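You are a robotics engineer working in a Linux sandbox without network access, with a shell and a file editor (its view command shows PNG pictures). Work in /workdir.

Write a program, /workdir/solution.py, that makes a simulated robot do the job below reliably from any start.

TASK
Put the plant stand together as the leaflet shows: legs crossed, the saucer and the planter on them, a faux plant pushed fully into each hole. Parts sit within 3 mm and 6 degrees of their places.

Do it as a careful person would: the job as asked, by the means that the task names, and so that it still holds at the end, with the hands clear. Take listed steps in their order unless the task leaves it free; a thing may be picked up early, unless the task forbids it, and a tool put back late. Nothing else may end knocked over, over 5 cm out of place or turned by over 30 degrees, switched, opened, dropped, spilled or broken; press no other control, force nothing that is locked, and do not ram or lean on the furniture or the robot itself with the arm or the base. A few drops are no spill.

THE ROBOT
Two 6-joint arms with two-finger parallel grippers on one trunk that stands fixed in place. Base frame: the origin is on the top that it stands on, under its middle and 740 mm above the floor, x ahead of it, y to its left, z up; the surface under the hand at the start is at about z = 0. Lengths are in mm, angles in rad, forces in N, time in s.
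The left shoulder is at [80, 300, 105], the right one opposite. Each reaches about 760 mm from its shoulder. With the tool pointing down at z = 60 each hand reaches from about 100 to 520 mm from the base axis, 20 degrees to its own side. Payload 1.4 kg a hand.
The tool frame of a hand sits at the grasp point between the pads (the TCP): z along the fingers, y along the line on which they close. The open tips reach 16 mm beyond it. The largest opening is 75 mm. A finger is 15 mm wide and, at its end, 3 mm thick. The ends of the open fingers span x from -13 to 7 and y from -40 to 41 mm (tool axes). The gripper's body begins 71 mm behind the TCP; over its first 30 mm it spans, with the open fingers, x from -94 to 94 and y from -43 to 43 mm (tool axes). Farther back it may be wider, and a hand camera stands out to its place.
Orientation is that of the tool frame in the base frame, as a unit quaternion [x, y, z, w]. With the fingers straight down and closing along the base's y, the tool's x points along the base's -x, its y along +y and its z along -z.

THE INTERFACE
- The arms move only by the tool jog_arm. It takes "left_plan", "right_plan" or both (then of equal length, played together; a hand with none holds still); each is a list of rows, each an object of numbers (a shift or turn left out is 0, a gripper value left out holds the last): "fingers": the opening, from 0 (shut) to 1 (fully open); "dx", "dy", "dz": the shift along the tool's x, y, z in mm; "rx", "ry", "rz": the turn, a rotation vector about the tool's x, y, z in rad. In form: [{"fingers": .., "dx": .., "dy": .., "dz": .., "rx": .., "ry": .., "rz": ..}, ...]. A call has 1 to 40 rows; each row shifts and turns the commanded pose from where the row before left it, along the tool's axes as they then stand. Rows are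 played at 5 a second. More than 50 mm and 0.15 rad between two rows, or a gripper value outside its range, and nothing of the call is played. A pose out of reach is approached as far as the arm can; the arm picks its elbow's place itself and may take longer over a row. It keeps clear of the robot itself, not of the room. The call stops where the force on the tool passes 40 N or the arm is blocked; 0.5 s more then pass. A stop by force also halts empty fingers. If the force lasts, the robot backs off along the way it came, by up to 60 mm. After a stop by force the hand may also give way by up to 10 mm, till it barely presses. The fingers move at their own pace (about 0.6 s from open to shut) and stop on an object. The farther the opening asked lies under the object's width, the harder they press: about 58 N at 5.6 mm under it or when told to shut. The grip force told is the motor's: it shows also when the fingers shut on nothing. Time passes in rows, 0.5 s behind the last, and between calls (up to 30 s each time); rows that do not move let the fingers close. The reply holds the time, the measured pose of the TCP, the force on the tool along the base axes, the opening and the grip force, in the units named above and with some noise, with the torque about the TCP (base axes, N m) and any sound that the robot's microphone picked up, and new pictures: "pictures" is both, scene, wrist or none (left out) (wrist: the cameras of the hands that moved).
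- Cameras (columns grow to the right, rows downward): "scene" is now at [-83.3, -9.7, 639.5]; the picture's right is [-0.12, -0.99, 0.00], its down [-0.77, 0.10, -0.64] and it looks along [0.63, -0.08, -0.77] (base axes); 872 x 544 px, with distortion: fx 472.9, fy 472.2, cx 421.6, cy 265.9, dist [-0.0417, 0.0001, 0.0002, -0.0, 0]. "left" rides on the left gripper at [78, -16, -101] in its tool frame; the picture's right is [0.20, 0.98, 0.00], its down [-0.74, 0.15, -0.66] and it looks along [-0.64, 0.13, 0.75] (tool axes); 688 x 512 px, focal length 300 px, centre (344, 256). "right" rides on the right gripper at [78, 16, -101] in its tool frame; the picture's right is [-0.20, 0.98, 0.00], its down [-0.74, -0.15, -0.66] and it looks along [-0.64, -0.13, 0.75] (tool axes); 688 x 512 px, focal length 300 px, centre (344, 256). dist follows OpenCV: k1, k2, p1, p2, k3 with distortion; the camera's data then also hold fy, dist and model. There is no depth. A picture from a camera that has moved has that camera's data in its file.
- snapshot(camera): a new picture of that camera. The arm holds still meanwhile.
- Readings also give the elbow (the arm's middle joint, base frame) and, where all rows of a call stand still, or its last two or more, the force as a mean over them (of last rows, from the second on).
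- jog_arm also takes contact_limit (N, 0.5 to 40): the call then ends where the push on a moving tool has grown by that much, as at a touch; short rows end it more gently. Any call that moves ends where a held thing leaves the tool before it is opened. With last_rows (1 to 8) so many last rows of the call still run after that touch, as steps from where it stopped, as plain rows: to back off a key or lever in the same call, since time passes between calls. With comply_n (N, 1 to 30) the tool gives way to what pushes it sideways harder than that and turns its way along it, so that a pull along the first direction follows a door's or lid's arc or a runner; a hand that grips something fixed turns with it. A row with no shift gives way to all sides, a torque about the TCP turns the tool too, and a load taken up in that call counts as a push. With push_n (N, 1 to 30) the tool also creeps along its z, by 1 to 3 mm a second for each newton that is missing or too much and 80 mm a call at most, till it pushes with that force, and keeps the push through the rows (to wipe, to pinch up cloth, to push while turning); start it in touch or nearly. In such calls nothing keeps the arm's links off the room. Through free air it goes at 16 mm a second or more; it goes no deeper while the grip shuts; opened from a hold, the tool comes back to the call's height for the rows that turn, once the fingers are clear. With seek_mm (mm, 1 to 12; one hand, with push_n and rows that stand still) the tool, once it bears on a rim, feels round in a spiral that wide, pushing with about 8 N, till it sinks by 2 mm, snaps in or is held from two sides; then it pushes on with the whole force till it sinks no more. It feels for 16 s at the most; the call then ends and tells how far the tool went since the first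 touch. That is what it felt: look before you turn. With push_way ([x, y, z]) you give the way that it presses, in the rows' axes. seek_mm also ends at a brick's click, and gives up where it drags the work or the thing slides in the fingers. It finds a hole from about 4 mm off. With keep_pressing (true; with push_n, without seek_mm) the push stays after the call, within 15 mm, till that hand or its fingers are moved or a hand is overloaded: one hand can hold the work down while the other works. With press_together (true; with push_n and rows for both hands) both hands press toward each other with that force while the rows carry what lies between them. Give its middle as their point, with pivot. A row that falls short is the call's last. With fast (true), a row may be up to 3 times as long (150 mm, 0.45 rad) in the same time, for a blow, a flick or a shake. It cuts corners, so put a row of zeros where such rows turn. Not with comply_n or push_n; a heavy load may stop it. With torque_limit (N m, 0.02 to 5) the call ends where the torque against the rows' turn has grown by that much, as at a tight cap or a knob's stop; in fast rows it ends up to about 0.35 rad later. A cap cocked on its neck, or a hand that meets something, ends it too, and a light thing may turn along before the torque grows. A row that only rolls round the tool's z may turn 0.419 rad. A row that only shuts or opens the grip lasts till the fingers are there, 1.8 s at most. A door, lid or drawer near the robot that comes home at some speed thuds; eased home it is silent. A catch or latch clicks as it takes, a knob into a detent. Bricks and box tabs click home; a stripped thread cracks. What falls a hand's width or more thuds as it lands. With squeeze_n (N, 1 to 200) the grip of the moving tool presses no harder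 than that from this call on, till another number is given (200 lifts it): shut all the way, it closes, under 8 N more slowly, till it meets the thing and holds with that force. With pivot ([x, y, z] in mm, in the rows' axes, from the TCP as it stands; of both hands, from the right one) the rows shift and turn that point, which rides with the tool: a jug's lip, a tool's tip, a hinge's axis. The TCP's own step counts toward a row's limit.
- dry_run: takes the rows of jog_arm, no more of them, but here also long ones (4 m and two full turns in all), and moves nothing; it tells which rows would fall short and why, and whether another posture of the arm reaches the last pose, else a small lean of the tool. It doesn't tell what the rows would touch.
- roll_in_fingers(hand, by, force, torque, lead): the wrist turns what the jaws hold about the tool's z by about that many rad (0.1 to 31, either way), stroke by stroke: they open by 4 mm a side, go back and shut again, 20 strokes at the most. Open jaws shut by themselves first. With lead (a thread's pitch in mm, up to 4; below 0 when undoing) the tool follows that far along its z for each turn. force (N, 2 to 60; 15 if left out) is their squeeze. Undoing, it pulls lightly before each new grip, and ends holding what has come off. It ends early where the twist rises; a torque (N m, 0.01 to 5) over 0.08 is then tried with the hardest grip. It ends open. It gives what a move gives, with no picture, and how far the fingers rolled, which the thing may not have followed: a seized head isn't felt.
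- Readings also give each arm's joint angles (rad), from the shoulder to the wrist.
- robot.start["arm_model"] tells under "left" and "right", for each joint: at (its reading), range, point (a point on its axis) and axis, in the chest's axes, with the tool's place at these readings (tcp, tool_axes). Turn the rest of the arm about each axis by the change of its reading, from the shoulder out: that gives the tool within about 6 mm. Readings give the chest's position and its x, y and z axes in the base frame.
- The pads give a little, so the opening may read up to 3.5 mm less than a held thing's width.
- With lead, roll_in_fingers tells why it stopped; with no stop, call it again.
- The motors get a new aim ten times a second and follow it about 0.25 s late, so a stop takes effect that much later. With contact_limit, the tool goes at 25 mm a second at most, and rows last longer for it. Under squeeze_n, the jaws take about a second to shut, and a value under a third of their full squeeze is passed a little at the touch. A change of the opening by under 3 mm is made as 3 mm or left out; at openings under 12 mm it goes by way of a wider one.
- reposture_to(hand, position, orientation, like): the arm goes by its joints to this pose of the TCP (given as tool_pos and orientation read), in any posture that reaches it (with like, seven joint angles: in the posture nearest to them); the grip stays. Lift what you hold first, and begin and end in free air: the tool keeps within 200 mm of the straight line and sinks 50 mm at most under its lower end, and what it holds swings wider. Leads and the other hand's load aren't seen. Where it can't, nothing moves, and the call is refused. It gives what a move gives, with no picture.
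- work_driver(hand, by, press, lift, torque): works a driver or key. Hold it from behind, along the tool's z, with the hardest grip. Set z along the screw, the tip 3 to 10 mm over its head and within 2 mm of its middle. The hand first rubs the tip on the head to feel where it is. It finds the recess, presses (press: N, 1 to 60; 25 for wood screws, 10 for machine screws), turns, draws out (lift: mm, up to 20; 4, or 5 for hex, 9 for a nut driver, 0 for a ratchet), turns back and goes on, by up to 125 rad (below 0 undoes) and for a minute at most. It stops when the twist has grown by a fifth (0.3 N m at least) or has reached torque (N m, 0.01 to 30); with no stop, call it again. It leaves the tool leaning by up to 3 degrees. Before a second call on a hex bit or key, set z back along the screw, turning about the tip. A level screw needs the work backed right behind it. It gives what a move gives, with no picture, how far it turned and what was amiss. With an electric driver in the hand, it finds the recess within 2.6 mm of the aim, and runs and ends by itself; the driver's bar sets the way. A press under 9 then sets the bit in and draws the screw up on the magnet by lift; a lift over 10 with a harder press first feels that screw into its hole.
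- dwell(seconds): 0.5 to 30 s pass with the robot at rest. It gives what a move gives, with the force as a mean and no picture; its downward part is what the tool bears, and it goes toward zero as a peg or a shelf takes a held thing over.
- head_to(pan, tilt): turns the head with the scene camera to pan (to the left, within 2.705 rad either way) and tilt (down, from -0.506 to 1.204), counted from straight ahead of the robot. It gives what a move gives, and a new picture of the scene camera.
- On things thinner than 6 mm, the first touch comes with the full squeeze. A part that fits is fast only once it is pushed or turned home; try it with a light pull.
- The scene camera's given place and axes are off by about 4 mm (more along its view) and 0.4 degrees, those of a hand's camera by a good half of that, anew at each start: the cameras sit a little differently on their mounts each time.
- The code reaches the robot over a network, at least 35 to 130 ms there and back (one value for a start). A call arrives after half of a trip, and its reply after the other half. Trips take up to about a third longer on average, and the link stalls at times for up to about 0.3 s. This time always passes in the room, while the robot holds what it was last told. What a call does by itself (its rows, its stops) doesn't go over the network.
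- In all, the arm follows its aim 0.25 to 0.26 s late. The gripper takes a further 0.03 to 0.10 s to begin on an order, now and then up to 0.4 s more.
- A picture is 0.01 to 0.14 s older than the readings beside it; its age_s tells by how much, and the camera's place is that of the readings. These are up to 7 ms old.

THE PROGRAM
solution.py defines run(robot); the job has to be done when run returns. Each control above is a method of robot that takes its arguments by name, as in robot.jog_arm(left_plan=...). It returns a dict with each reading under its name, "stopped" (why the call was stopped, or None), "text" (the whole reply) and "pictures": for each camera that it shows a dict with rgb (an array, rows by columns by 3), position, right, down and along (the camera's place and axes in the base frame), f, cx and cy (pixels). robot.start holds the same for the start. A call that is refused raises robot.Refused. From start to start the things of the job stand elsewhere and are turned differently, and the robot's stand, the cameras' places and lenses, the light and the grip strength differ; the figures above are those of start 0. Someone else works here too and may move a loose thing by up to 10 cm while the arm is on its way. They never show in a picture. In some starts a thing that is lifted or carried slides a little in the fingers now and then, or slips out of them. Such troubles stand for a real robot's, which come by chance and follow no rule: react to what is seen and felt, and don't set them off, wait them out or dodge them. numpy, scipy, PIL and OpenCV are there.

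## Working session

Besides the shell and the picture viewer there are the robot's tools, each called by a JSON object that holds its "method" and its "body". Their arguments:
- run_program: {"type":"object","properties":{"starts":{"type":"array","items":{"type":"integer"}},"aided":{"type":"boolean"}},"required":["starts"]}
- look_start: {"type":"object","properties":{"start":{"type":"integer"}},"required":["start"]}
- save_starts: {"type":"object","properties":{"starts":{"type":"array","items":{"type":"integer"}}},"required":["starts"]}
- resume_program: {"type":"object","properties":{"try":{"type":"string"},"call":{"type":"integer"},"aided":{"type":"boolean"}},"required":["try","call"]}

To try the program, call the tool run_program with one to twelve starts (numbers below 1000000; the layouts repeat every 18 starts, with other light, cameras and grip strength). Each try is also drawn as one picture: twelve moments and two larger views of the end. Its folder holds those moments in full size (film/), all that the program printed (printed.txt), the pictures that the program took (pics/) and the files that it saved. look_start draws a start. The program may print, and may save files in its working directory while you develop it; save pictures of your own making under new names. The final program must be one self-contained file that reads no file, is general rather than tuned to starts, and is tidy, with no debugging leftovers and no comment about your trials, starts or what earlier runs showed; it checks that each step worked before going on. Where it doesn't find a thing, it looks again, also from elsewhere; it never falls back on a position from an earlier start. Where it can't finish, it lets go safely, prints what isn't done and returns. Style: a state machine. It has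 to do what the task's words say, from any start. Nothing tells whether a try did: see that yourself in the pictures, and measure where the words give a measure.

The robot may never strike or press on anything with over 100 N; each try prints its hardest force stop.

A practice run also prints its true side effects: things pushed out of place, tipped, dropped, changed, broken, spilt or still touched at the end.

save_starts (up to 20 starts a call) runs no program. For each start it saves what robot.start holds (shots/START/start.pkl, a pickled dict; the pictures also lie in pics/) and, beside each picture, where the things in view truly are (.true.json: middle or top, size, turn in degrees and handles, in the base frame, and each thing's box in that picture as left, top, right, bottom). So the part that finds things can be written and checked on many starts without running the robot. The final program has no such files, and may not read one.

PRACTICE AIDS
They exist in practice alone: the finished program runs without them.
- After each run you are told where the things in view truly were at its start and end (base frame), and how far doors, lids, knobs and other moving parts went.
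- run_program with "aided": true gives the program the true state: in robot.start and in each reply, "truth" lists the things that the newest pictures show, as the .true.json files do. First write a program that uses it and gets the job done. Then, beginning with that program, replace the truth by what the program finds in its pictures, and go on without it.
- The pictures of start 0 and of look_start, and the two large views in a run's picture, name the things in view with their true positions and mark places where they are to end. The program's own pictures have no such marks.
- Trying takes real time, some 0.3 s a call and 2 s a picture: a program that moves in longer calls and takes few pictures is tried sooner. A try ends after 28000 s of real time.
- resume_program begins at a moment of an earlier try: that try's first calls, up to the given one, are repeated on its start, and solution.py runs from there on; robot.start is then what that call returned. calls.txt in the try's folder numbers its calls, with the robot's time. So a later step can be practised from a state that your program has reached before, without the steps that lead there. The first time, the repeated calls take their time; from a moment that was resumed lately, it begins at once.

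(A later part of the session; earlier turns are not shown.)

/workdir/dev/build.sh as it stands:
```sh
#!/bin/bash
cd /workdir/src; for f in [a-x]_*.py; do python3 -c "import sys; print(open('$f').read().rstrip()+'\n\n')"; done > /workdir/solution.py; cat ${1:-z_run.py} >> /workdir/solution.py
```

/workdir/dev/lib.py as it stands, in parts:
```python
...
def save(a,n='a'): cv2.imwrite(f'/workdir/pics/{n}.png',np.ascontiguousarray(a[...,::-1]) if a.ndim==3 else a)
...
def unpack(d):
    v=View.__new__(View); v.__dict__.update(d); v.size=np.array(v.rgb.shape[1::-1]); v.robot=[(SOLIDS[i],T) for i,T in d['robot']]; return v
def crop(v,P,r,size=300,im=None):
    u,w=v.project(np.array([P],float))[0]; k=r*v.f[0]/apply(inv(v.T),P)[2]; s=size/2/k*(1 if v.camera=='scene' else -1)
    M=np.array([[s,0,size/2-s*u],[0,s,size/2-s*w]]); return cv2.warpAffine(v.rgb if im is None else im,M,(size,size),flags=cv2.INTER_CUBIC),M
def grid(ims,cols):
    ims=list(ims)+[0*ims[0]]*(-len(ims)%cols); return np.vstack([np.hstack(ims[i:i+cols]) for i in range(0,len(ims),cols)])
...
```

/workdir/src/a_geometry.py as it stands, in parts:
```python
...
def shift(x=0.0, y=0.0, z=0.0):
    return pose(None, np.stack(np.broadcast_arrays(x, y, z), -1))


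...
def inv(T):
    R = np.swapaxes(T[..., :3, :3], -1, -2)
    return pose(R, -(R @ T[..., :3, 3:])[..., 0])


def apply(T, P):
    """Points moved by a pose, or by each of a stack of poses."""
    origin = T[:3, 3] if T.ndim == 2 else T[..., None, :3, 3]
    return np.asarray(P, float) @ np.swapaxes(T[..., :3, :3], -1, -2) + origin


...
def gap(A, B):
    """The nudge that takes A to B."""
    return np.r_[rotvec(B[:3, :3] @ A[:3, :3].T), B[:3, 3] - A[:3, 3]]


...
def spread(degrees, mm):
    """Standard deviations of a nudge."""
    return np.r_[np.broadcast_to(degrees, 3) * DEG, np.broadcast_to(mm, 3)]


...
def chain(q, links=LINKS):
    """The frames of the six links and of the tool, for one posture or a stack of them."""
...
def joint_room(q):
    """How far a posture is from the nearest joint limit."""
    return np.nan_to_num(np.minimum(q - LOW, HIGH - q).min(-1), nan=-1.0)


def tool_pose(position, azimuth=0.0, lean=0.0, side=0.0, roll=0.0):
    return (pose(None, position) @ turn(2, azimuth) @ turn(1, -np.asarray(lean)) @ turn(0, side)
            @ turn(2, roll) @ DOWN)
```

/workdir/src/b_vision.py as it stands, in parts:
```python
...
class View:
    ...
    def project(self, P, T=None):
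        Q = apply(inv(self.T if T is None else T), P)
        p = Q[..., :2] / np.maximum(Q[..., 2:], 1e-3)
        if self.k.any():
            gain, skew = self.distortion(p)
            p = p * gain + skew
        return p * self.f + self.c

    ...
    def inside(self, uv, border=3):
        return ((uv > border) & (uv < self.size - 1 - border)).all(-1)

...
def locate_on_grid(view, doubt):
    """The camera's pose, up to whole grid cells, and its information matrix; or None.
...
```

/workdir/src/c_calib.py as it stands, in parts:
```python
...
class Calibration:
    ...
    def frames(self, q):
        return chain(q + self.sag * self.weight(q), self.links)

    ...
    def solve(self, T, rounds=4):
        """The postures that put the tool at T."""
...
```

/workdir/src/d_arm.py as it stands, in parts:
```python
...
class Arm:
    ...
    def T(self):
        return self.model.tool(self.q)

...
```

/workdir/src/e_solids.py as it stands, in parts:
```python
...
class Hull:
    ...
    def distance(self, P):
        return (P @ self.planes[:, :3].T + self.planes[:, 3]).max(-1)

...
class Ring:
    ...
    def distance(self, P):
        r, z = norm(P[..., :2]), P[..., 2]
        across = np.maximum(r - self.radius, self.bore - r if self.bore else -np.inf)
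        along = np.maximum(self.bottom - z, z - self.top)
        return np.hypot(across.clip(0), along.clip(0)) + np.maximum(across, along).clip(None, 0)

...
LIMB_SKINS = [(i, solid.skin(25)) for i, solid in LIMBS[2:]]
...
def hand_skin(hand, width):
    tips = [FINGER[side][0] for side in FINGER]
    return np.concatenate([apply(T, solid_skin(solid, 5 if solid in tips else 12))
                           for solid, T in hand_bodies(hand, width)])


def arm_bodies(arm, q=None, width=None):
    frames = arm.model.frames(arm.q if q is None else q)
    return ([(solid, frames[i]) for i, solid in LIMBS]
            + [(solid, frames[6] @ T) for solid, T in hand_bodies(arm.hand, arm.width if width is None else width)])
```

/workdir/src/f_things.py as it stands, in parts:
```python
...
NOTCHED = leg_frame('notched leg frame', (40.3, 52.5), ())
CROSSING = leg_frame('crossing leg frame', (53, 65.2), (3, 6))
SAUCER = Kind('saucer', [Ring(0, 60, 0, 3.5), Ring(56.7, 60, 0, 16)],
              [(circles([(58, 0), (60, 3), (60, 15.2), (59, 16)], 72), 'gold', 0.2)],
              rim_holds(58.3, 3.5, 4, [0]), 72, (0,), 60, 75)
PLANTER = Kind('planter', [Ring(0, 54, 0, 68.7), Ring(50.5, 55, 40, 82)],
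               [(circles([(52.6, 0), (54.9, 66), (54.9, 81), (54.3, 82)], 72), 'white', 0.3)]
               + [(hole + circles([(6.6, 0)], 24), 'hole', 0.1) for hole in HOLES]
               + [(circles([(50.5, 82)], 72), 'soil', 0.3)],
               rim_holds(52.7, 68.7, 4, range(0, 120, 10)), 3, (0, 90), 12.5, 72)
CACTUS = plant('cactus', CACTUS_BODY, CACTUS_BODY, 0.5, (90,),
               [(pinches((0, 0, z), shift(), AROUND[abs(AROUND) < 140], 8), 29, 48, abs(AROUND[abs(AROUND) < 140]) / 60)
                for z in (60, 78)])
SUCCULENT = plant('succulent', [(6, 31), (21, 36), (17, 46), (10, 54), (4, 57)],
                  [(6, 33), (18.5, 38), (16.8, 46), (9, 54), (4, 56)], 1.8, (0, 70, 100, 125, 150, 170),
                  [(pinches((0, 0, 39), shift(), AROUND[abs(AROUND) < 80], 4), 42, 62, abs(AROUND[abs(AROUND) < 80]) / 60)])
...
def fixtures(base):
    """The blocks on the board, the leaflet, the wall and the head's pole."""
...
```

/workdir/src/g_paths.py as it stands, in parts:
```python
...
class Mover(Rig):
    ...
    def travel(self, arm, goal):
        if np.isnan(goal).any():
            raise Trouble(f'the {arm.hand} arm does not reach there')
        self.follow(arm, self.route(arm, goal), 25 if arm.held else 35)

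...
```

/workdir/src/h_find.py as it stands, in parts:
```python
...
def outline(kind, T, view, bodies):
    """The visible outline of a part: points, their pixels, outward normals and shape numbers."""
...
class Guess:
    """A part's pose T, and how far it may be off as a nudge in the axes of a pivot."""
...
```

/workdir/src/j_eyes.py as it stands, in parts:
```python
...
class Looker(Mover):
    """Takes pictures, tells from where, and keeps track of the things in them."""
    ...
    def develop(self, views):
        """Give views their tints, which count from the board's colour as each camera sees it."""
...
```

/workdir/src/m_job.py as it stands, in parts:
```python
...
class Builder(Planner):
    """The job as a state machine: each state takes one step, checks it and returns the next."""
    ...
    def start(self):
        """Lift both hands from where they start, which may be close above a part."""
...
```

View /workdir/runs/021_start11/film.png

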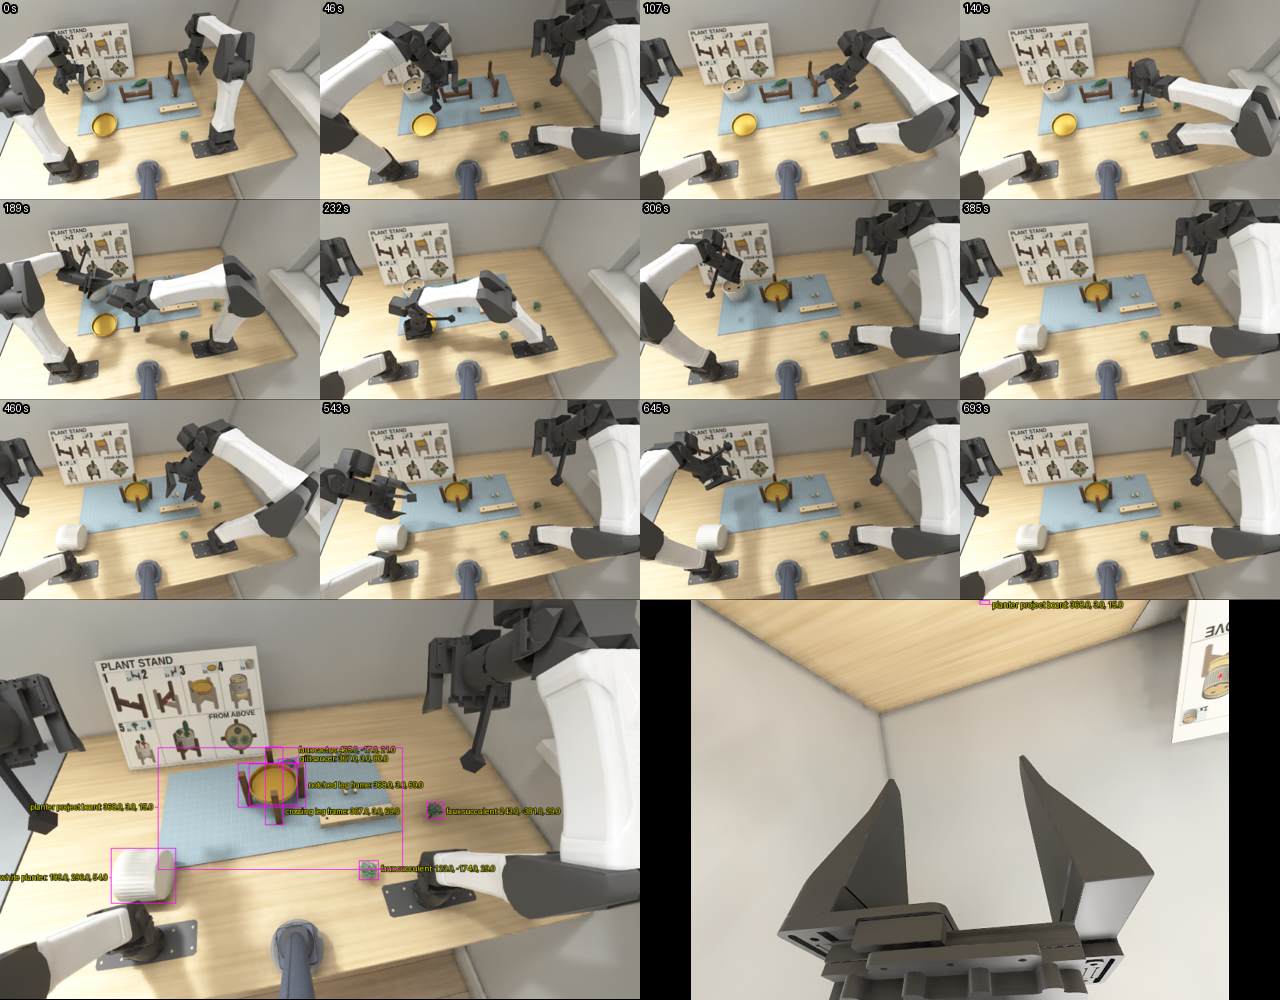

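```bash
cd /workdir/dev; rm -f ../pics/a.png; cat >> lib.py <<'EOF'
def load(run,name):
    D=pickle.load(open(f'/workdir/runs/{run}/{name}.pkl','rb')); V=[unpack(d) for d in D['views']]
    L=Looker.__new__(Looker); L.blues=D['blues']; L.develop(V); D['V']=V; return D
K={k.name:k for k in (NOTCHED,CROSSING,SAUCER,PLANTER,CACTUS,SUCCULENT)}
EOF
cat > w1.py <<'EOF'
from lib import *
ims=[]
for run,name,P,r in (('021_start11','look020',(-179,293,48),100),('021_start6','look017',(-46,181,8),90)):
    D=load(run,name); P=np.array(P,float)
    print([(t['name'],t['centre']-D['mat'],t['yaw'],t['tilt']) for t in D['truth'] if 'sauc' in t['name'] or 'plan' in t['name']])
    vs=[v for v in D['V'] if v.inside(v.project(P[None]),40)[0] and apply(inv(v.T),P)[2]>50]; print(len(vs),[v.camera[0] for v in vs])
    ims+=([crop(v,P,r,260)[0] for v in vs]+[np.zeros((260,260,3),np.uint8)]*5)[:5]
save(grid(ims,5))
EOF
python w1.py
```

```text
[('gilt saucer', array([-1.,  0., 74.]), 30.0, 0), ('white planter', array([-179.,  293.,   48.]), -1.0, 87)]
3 ['l', 'r', 's']
[('gilt saucer', array([-46., 181.,   8.]), 52.0, 0), ('white planter', array([ 89., 113.,  41.]), 101.0, 0)]
7 ['l', 'l', 'l', 'r', 'r', 'r', 's']
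```

View /workdir/pics/a.png

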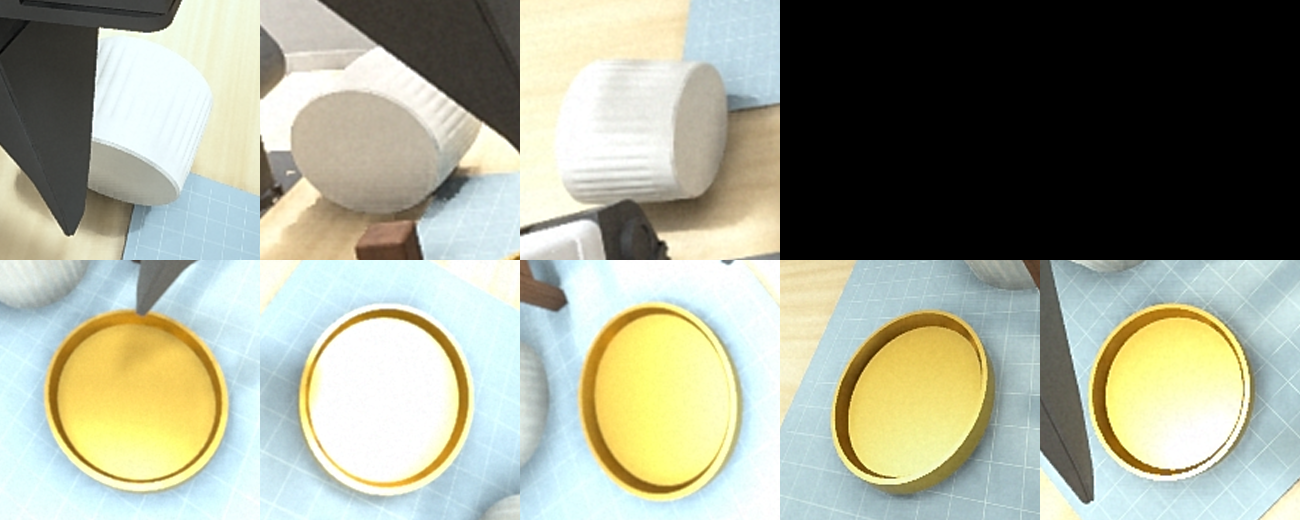

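```bash
cd /workdir/dev; rm -f ../pics/a.png; cat > w2.py <<'EOF'
from lib import *
ims=[]
for name in ('look000','look001','look002'):
    D=load('021_start6',name); v=D['V'][0]; T=shift(60,-200)
    g=Guess(CROSSING,T,shift(),spread(1,1)); im=v.rgb.copy()
    P,uv,n,sh=outline(CROSSING,T,v,v.robot)
    for p in uv: cv2.circle(im,tuple(int(x) for x in p),1,(255,255,0),-1)
    G=np.array([(x,y,0) for x in range(-140,141,20) for y in range(-280,281,20)],float); G=G[apply(inv(v.T),G)[:,2]>20]
    for p in v.project(G): cv2.circle(im,tuple(int(x) for x in p.clip(-9,999)),2,(255,0,0),-1)
    ims.append(cv2.resize(im[::-1,::-1],None,fx=.7,fy=.7,interpolation=cv2.INTER_AREA))
    f=locate_on_grid(v,spread(1,4)); print(name,v.T[:3,3],None if f is None else (gap(v.T,f[0])/spread(1,1),np.sqrt(np.diag(np.linalg.inv(f[1])))/spread(1,1)),v.board.sum())
save(grid(ims,3))
EOF
python w2.py
cat > p5.py <<'EOF'
import pickle
def run(robot):
    b=Builder(robot); b.start()
    for a in b.arms: b.rest(a)
    L,R=b.arms; rng=np.random.default_rng(1); out=[]
    pole=b.fixtures[-2:]
    def probe(tag,bodies,Q,count):
        Q=Q[joint_room(Q)>.1]; fr=L.model.frames(Q)
        hand=apply(fr[6],hand_skin('left',75)); limbs=np.concatenate([apply(fr[i],P) for i,P in LIMB_SKINS],1)
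        dh,dl=distance(bodies,hand,90.).min(1),distance(bodies,limbs,90.).min(1); d=np.minimum(dh,dl)
        rest=[x for x in pole+arm_bodies(R) if not any(x[0] is y[0] for y in bodies)]
        ok=(d>-5)&(d<70)&(np.minimum(distance(rest,hand,90.).min(1),distance(rest,limbs,90.).min(1))>70)
        for k in np.flatnonzero(ok)[:count]:
            D=inv(chain(L.sent)[6])@chain(Q[k])[6]
            r=robot.dry_run(left_plan=[dict(zip(('rx','ry','rz','dx','dy','dz'),gap(np.eye(4),D).tolist()))])
            out.append((tag,dh[k],dl[k],Q[k],R.q,r['text']))
    def sample(c,s,n=4000):
        u=lambda a,b:rng.uniform(a,b,n); P=np.array(c)+rng.uniform(-1,1,(n,3))*s
        return L.model.solve(b.base@tool_pose(P,np.arctan2(P[:,1]-300,P[:,0]-60),u(0,1.3),u(-.7,.7),u(-2,2)))
    probe('pole',pole,sample((130,-50,120),(90,150,90)),70)
    probe('rest',arm_bodies(R),sample((150,-230,120),(90,80,90)),70)
    b.travel(R,R.model.solve(b.base@tool_pose((330,-20,220),.8,.9)))
    probe('hand',arm_bodies(R),sample((330,20,200),(120,100,100)),90)
    pickle.dump(out,open('probe.pkl','wb'))
EOF
./build.sh ../dev/p5.py
```

```text
look000 [-136.48 -215.67  151.05] (array([ 0.09,  0.05,  0.16,  0.54, -0.93,  0.02]), array([0.05, 0.05, 0.08, 0.33, 0.43, 0.27])) 15692
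look001 [-135.27 -215.16  121.66] (array([ 0.01,  0.03,  0.09,  0.49, -0.21, -0.07]), array([0.02, 0.04, 0.04, 0.13, 0.2 , 0.17])) 23906
look002 [-149.71 -222.59  146.84] (array([ 0.06,  0.14,  0.17,  1.08, -0.63,  0.42]), array([0.03, 0.05, 0.07, 0.28, 0.36, 0.26])) 16679
```

View /workdir/pics/a.png

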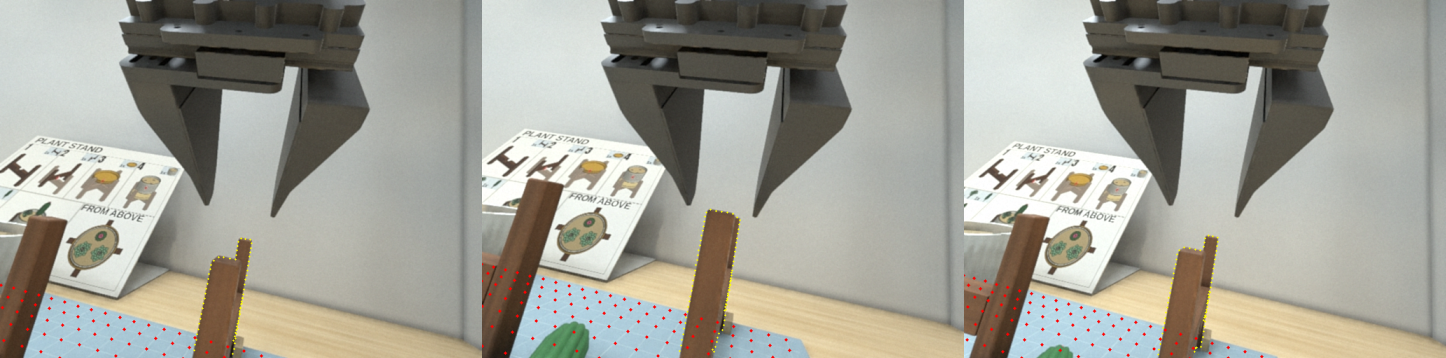

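{"method": "run_program", "body": {"starts": [0], "aided": true}}

```text
start 0: the program ran to its end; ended at 45 s after 237 calls; force stops 0; side effects: none; picture: runs/022_start0/film.png
truly, at the start (base frame, mm): crossing leg frame middle [428.0, -197.0, 69.0], turned 0.0 degrees; gilt saucer middle [266.0, 264.0, 14.0], turned 158.0 degrees; white planter middle [435.0, 290.0, 47.0], turned 170.0 degrees; faux cactus middle [436.0, 11.0, 21.0], turned 13.0 degrees; faux succulent middle [256.0, -356.0, 29.0], turned 55.0 degrees; faux succulent middle [124.0, -200.0, 29.0], turned 85.0 degrees; plant stand leaflet middle [638.0, 262.0, 133.0], turned -90.0 degrees; notched leg frame middle [368.0, 3.0, 69.0], turned -90.0 degrees; planter project board middle [368.0, 3.0, 15.0], turned -90.0 degrees
truly, at the end (base frame, mm): crossing leg frame middle [428.0, -197.0, 69.0], turned 0.0 degrees; gilt saucer middle [266.0, 264.0, 14.0], turned 158.0 degrees; white planter middle [435.0, 290.0, 47.0], turned 170.0 degrees; faux cactus middle [436.0, 11.0, 21.0], turned 13.0 degrees; faux succulent middle [256.0, -356.0, 29.0], turned 55.0 degrees; faux succulent middle [124.0, -200.0, 29.0], turned 85.0 degrees; notched leg frame middle [368.0, 3.0, 69.0], turned -90.0 degrees; planter project board middle [368.0, 3.0, 15.0], turned -90.0 degrees; plant stand leaflet middle [638.0, 262.0, 133.0], turned -90.0 degrees
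```

```bash
cd /workdir/src; wc -l *; cat a_geometry.py d_arm.py
```

```text
  156 a_geometry.py
  234 b_vision.py
   83 c_calib.py
  169 d_arm.py
  127 e_solids.py
  120 f_things.py
  153 g_paths.py
  218 h_find.py
  162 j_eyes.py
  190 k_plans.py
  299 m_job.py
    2 z_run.py
 1913 total
from functools import lru_cache
from itertools import permutations, product

import cv2
import numpy as np
from scipy.ndimage import map_coordinates
from scipy.sparse.csgraph import dijkstra
from scipy.spatial import ConvexHull

# ---------------------------------------------------------------- geometry

DEG = np.pi / 180
X, Y, Z = np.eye(3)


def rot(v):
    return cv2.Rodrigues(np.asarray(v, float))[0]


def rotvec(R):
    return cv2.Rodrigues(np.ascontiguousarray(R))[0].ravel()


def pose(R=None, p=(0, 0, 0)):
    """A 4 x 4 pose, or a stack of them."""
    R, p = np.eye(3) if R is None else np.asarray(R), np.asarray(p, float)
    T = np.zeros(np.broadcast_shapes(R.shape[:-2], p.shape[:-1]) + (4, 4))
    T[..., :3, :3], T[..., :3, 3], T[..., 3, 3] = R, p, 1
    return T


def shift(x=0.0, y=0.0, z=0.0):
    return pose(None, np.stack(np.broadcast_arrays(x, y, z), -1))


def turn(axis, angle):
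    """The turn about the x, y or z axis (0, 1, 2) as a pose."""
    angle = np.asarray(angle, float)
    i, j = (axis + 1) % 3, (axis + 2) % 3
    T = np.zeros(angle.shape + (4, 4))
    T[..., axis, axis] = T[..., 3, 3] = 1
    T[..., i, i] = T[..., j, j] = np.cos(angle)
    T[..., j, i] = np.sin(angle)
    T[..., i, j] = -T[..., j, i]
    return T


def inv(T):
    R = np.swapaxes(T[..., :3, :3], -1, -2)
    return pose(R, -(R @ T[..., :3, 3:])[..., 0])


def apply(T, P):
    """Points moved by a pose, or by each of a stack of poses."""
    origin = T[:3, 3] if T.ndim == 2 else T[..., None, :3, 3]
    return np.asarray(P, float) @ np.swapaxes(T[..., :3, :3], -1, -2) + origin


def nudge(T, x):
    """T turned by x[:3] about its own origin and shifted by x[3:], both in the outer axes."""
    return pose(rot(x[:3]) @ T[:3, :3], T[:3, 3] + x[3:])


def gap(A, B):
    """The nudge that takes A to B."""
    return np.r_[rotvec(B[:3, :3] @ A[:3, :3].T), B[:3, 3] - A[:3, 3]]


def norm(v):
    return np.linalg.norm(v, axis=-1)


def unit(v):
    return v / np.maximum(norm(v), 1e-12)[..., None]


def wrap(angle, period=2 * np.pi):
    return (angle + period / 2) % period - period / 2


def heading(T):
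    return np.arctan2(T[1, 0], T[0, 0])


def tilt(T):
    return np.arccos(np.clip(T[2, 2], -1, 1))


def frame_of(right, down, along, position):
    U, _, V = np.linalg.svd(np.array([right, down, along], float).T)
    return pose(U @ V, position)


def from_quaternion(quaternion, position):
    v, w = np.array(quaternion[:3], float), quaternion[3]
    return pose(rot(unit(v) * 2 * np.arctan2(norm(v), w)), position)


def spread(degrees, mm):
    """Standard deviations of a nudge."""
    return np.r_[np.broadcast_to(degrees, 3) * DEG, np.broadcast_to(mm, 3)]


# ---------------------------------------------------------------- kinematics
# Joints: yaw, shoulder, elbow, wrist pitch, wrist yaw, roll. At zero the upper arm stands
# upright and the tool points down. Positions count from the arm's own first joint.

SIDE = {'left': 1.0, 'right': -1.0}
LOW = np.array([-2.55, -1.535, -1.535, -3.106, -1.535, -2.059])
HIGH = np.array([2.55, 2.059, 1.483, -0.035, 1.535, 2.059])
AXES = (2, 1, 1, 1, 0, 2)
DOWN = pose(np.diag([-1.0, 1.0, -1.0]))
LINKS = np.array([shift(), shift(20), shift(z=264), shift(245, 0, 60), shift(z=-74), shift(),
                  DOWN @ shift(44, 0, 166.3)])


def arm_root(hand):
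    return shift(60, 300 * SIDE[hand], 105)


def chain(q, links=LINKS):
    """The frames of the six links and of the tool, for one posture or a stack of them."""
    frames, T = [], links[0]
    for i, axis in enumerate(AXES):
        frames.append(T @ turn(axis, q[..., i]))
        T = frames[-1] @ links[i + 1]
    return frames + [T]


def inverse_kinematics(T):
    """The posture for a tool pose of the ideal arm; NaN where it is too far."""
    wrist = T @ inv(LINKS[6])
    x, y, z = np.moveaxis(wrist[..., :3, 3], -1, 0)
    yaw = np.arctan2(y, x)
    M = turn(2, -yaw) @ wrist
    pitch = np.arctan2(M[..., 0, 2], M[..., 2, 2])
    r, z = np.hypot(x, y) - 20 + 74 * np.sin(pitch), z + 74 * np.cos(pitch)
    span = np.hypot(r, z)
    with np.errstate(invalid='ignore'):
        shoulder = np.arctan2(r, z) - np.arccos((264**2 + span**2 - 245**2 - 60**2) / (528 * span))
    fore = np.arctan2(60, 245) - np.arctan2(z - 264 * np.cos(shoulder), r - 264 * np.sin(shoulder))
    return np.stack([yaw, shoulder, fore - shoulder, wrap(pitch - fore + np.pi / 2) - np.pi / 2,
                     np.arcsin(np.clip(-M[..., 1, 2], -1, 1)),
                     np.arctan2(M[..., 1, 0], M[..., 1, 1])], -1)


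def joint_room(q):
    """How far a posture is from the nearest joint limit."""
    return np.nan_to_num(np.minimum(q - LOW, HIGH - q).min(-1), nan=-1.0)


def tool_pose(position, azimuth=0.0, lean=0.0, side=0.0, roll=0.0):
    return (pose(None, position) @ turn(2, azimuth) @ turn(1, -np.asarray(lean)) @ turn(0, side)
            @ turn(2, roll) @ DOWN)


# ---------------------------------------------------------------- arms
# Friction gives each joint a dead band. A joint is moved by commanding it past the band's edge
# and is then left with its command in the band's middle. For a small step the command only
# flicks past the edge, as a joint that is dragged breaks loose with a jump.

FRICTION = np.array([0.65, 1.15, 1.1, 1.3, 1.15, 0.85]) * DEG
STIFFNESS = np.array([80e3, 80e3, 80e3, 10e3, 10e3, 10e3])
SUBSETS = (np.arange(1, 64)[:, None] >> np.arange(6)) & 1
OPENING, EMPTY = 75.0, 1.2


class Trouble(Exception):
    """A step that didn't work out."""


class Arm:
    """One arm: its readings, its command and what is known of its joints' dead bands."""

    def __init__(self, hand, base, reply):
        self.hand = hand
        self.model = Calibration(hand, base)
        self.bias, self.band = np.zeros(6), FRICTION.copy()
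        self.sent = None
        self.adrift = True
        self.held = None
        self.take(reply)

    def take(self, reply):
        value = lambda key: reply[f'{self.hand}_{key}']
        T = from_quaternion(value('orientation'), value('tool_pos'))
        self.read = inverse_kinematics(inv(arm_root(self.hand)) @ T)
        self.width, self.force = value('width'), np.array(value('contact_force'))
        if self.sent is None:
            self.sent = self.read.copy()

    @property
    def q(self):
        return self.model.posture(self.read, self.sent)

    @property
    def T(self):
        return self.model.tool(self.q)

    def jacobian(self, point):
        frames = self.model.frames(self.q)
        axes = np.array([F[:3, axis] for F, axis in zip(frames, AXES)])
        return np.c_[axes, np.cross(axes, [apply(frames[6], point) - F[:3, 3] for F in frames[:6]])].T

    def swung(self, q, point, rise):
        """A posture with its shoulder turned so far that a point of the tool rises by so much."""
        Q = q + np.outer(np.linspace(0.4, -0.4, 17), np.eye(6)[1])
        heights = apply(self.model.tool(Q), [point])[:, 0, 2]
        return np.r_[q[0], np.interp(heights[8] + rise, heights, Q[:, 1]), q[2:]]

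    def drag(self, path, pace):
        """Commands that drag the joints along a path of postures, and the way each goes last."""
        commands, way, last = [self.sent], np.zeros(6), self.q
        for q in path:
            way = np.where(abs(q - last) > 0.15 * DEG, np.sign(q - last), way)
            lead = self.bias + 0.85 * way * self.band
            commands += [last + lead, q + lead] if norm(q - last) > 0.1 else [q + lead]
            last = q
        return rows_through([*commands, commands[-1], commands[-1], last + self.bias], pace), way

    def best_step(self, goal, point, allowed):
        """The joint step toward a goal that does best, given that each moved joint scatters."""
        local = pose(None, point)
        J, error = self.jacobian(point) / allowed[:, None], gap(self.T @ local, goal @ local) / allowed
        K = J * SUBSETS[:, None]
        KT = np.swapaxes(K, 1, 2)
        steps = np.linalg.solve(KT @ K + np.eye(6) / (3 * DEG)**2, KT @ error[:, None])[..., 0]
        scatter = np.minimum(0.06 * DEG + 0.25 * abs(steps), 0.2 * DEG) * SUBSETS
        return steps[np.argmin(norm(error - steps @ J.T)**2 + scatter**2 @ norm(J.T)**2)]

    def flick(self, step):
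        """Commands that move the joints by a small step, and the share of it that each passes on."""
        small = abs(step) < 0.35 * DEG
        share = np.where(small, 0.35, 0.85)
        middle = self.q + self.bias + step
        peak = self.q + self.bias + np.sign(step) * self.band + step / share
        rows = [peak, middle] if small.all() else [peak] + [np.where(small, middle, peak)] * 2 + [middle]
        return rows_through([self.sent, *rows], 45), share

    def learn(self, way, shortfall):
        """Shift the dead bands' edges by what the joints fell short in the way they went."""
        shortfall = np.clip(shortfall, -0.6 * DEG, 0.6 * DEG) * abs(way)
        self.bias = np.clip(self.bias + 0.25 * way * shortfall, -3 * DEG, 3 * DEG)
        self.band = np.clip(self.band + 0.3 * shortfall, 0.5 * FRICTION, 2 * FRICTION)


def rows_through(commands, pace):
    """Joint commands filled in, so that the tool goes about pace mm a row at the most."""
    commands, rows = np.clip(commands, LOW, HIGH), []
    for a, b in zip(commands, commands[1:]):
        T = chain(np.linspace(a, b, 9))[6]
        moves = np.array([gap(A, B) for A, B in zip(T, T[1:])])
        count = 8 * max(norm(moves[:, 3:]).max(), 320 * norm(moves[:, :3]).max()) / pace
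        rows += list(np.linspace(a, b, int(count) + 2)[1:])
    return rows


class Rig:
    """Both arms and the three cameras, in the board's frame."""

    def __init__(self, robot, base, reply):
        self.robot, self.base, self.reply = robot, base, reply
        self.arms = [Arm(hand, base, reply) for hand in SIDE]

    def take(self, reply):
        self.reply = reply
        for arm in self.arms:
            arm.take(reply)

    def play(self, arm, commands, rest=0, first=(), **options):
        """Send an arm a list of joint commands, then some rows of rest."""
        T = chain(np.array([arm.sent, *commands]))[6]
        plan = [dict(zip(('rx', 'ry', 'rz', 'dx', 'dy', 'dz'), gap(np.eye(4), D).tolist())) for D in inv(T[:-1]) @ T[1:]]
        plan += [{} for _ in range(rest)]
        plan[0].update(first)
        for k in range(0, len(plan), 40):
            self.take(self.robot.jog_arm(**{f'{arm.hand}_plan': plan[k:k + 40]}, **options))
            if self.reply['stopped'] or 'out of reach' in self.reply['text']:
                arm.sent, arm.adrift = arm.read.copy(), True
                raise Trouble(f'the {arm.hand} arm was stopped: {self.reply["stopped"] or "out of reach"}')
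        arm.sent = [arm.sent, *commands][-1]

    def anchor(self, arm):
        """Give the arm its own pose as an absolute command, so that the command is known."""
        arm.sent = np.clip(arm.read, LOW + 0.01, HIGH - 0.01)
        T = arm_root(arm.hand) @ chain(arm.sent)[6]
        v = rotvec(T[:3, :3])
        quaternion = np.r_[unit(v) * np.sin(norm(v) / 2), np.cos(norm(v) / 2)]
        self.take(self.robot.reposture_to(hand=arm.hand, position=T[:3, 3].tolist(),
                                          orientation=quaternion.tolist()))
        arm.adrift = False

    def follow(self, arm, path, pace, free=True):
        """Move along a path of postures. free: nothing is touched, so the arm can learn from it."""
        rows, way = arm.drag(path, pace)
        self.play(arm, rows)
        if free:
            arm.learn(way, (path[-1] - arm.q) * way)

    def swing(self, arm, point, rise, free=True):
        """Raise or lower a point of the tool by the shoulder alone: friction keeps the rest as it is."""
        self.follow(arm, [arm.swung(arm.q, point, rise)], 6, free)

    def press(self, arm, point, force):
        """Press down with a point of the tool, and slacken again."""
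        for share in (0.5, 1, 1, 0):
            torque = arm.jacobian(point)[5] * -force * share
            self.play(arm, rows_through([arm.sent, arm.q + arm.bias + torque / STIFFNESS], 10), 1)

    def settle(self, arm, goal, point=np.zeros(3), allowed=spread(1, 1), tries=8):
        """Step till a point of the tool is as near its goal as allowed. Returns the error."""
        local = pose(None, point)
        for left in range(tries, -1, -1):
            error = gap(arm.T @ local, goal @ local)
            if not left or max(norm((error / allowed).reshape(2, 3))) < 1:
                return error
            before, step = arm.q, arm.best_step(goal, point, allowed)
            rows, share = arm.flick(step)
            self.play(arm, rows)
            arm.learn(np.sign(step), (step - (arm.q - before)) * np.sign(step) / share)

    def grip(self, arm, width, force=200):
        self.play(arm, [], 8, {'fingers': float(np.clip(width / OPENING, 0, 1))}, squeeze_n=force)
```

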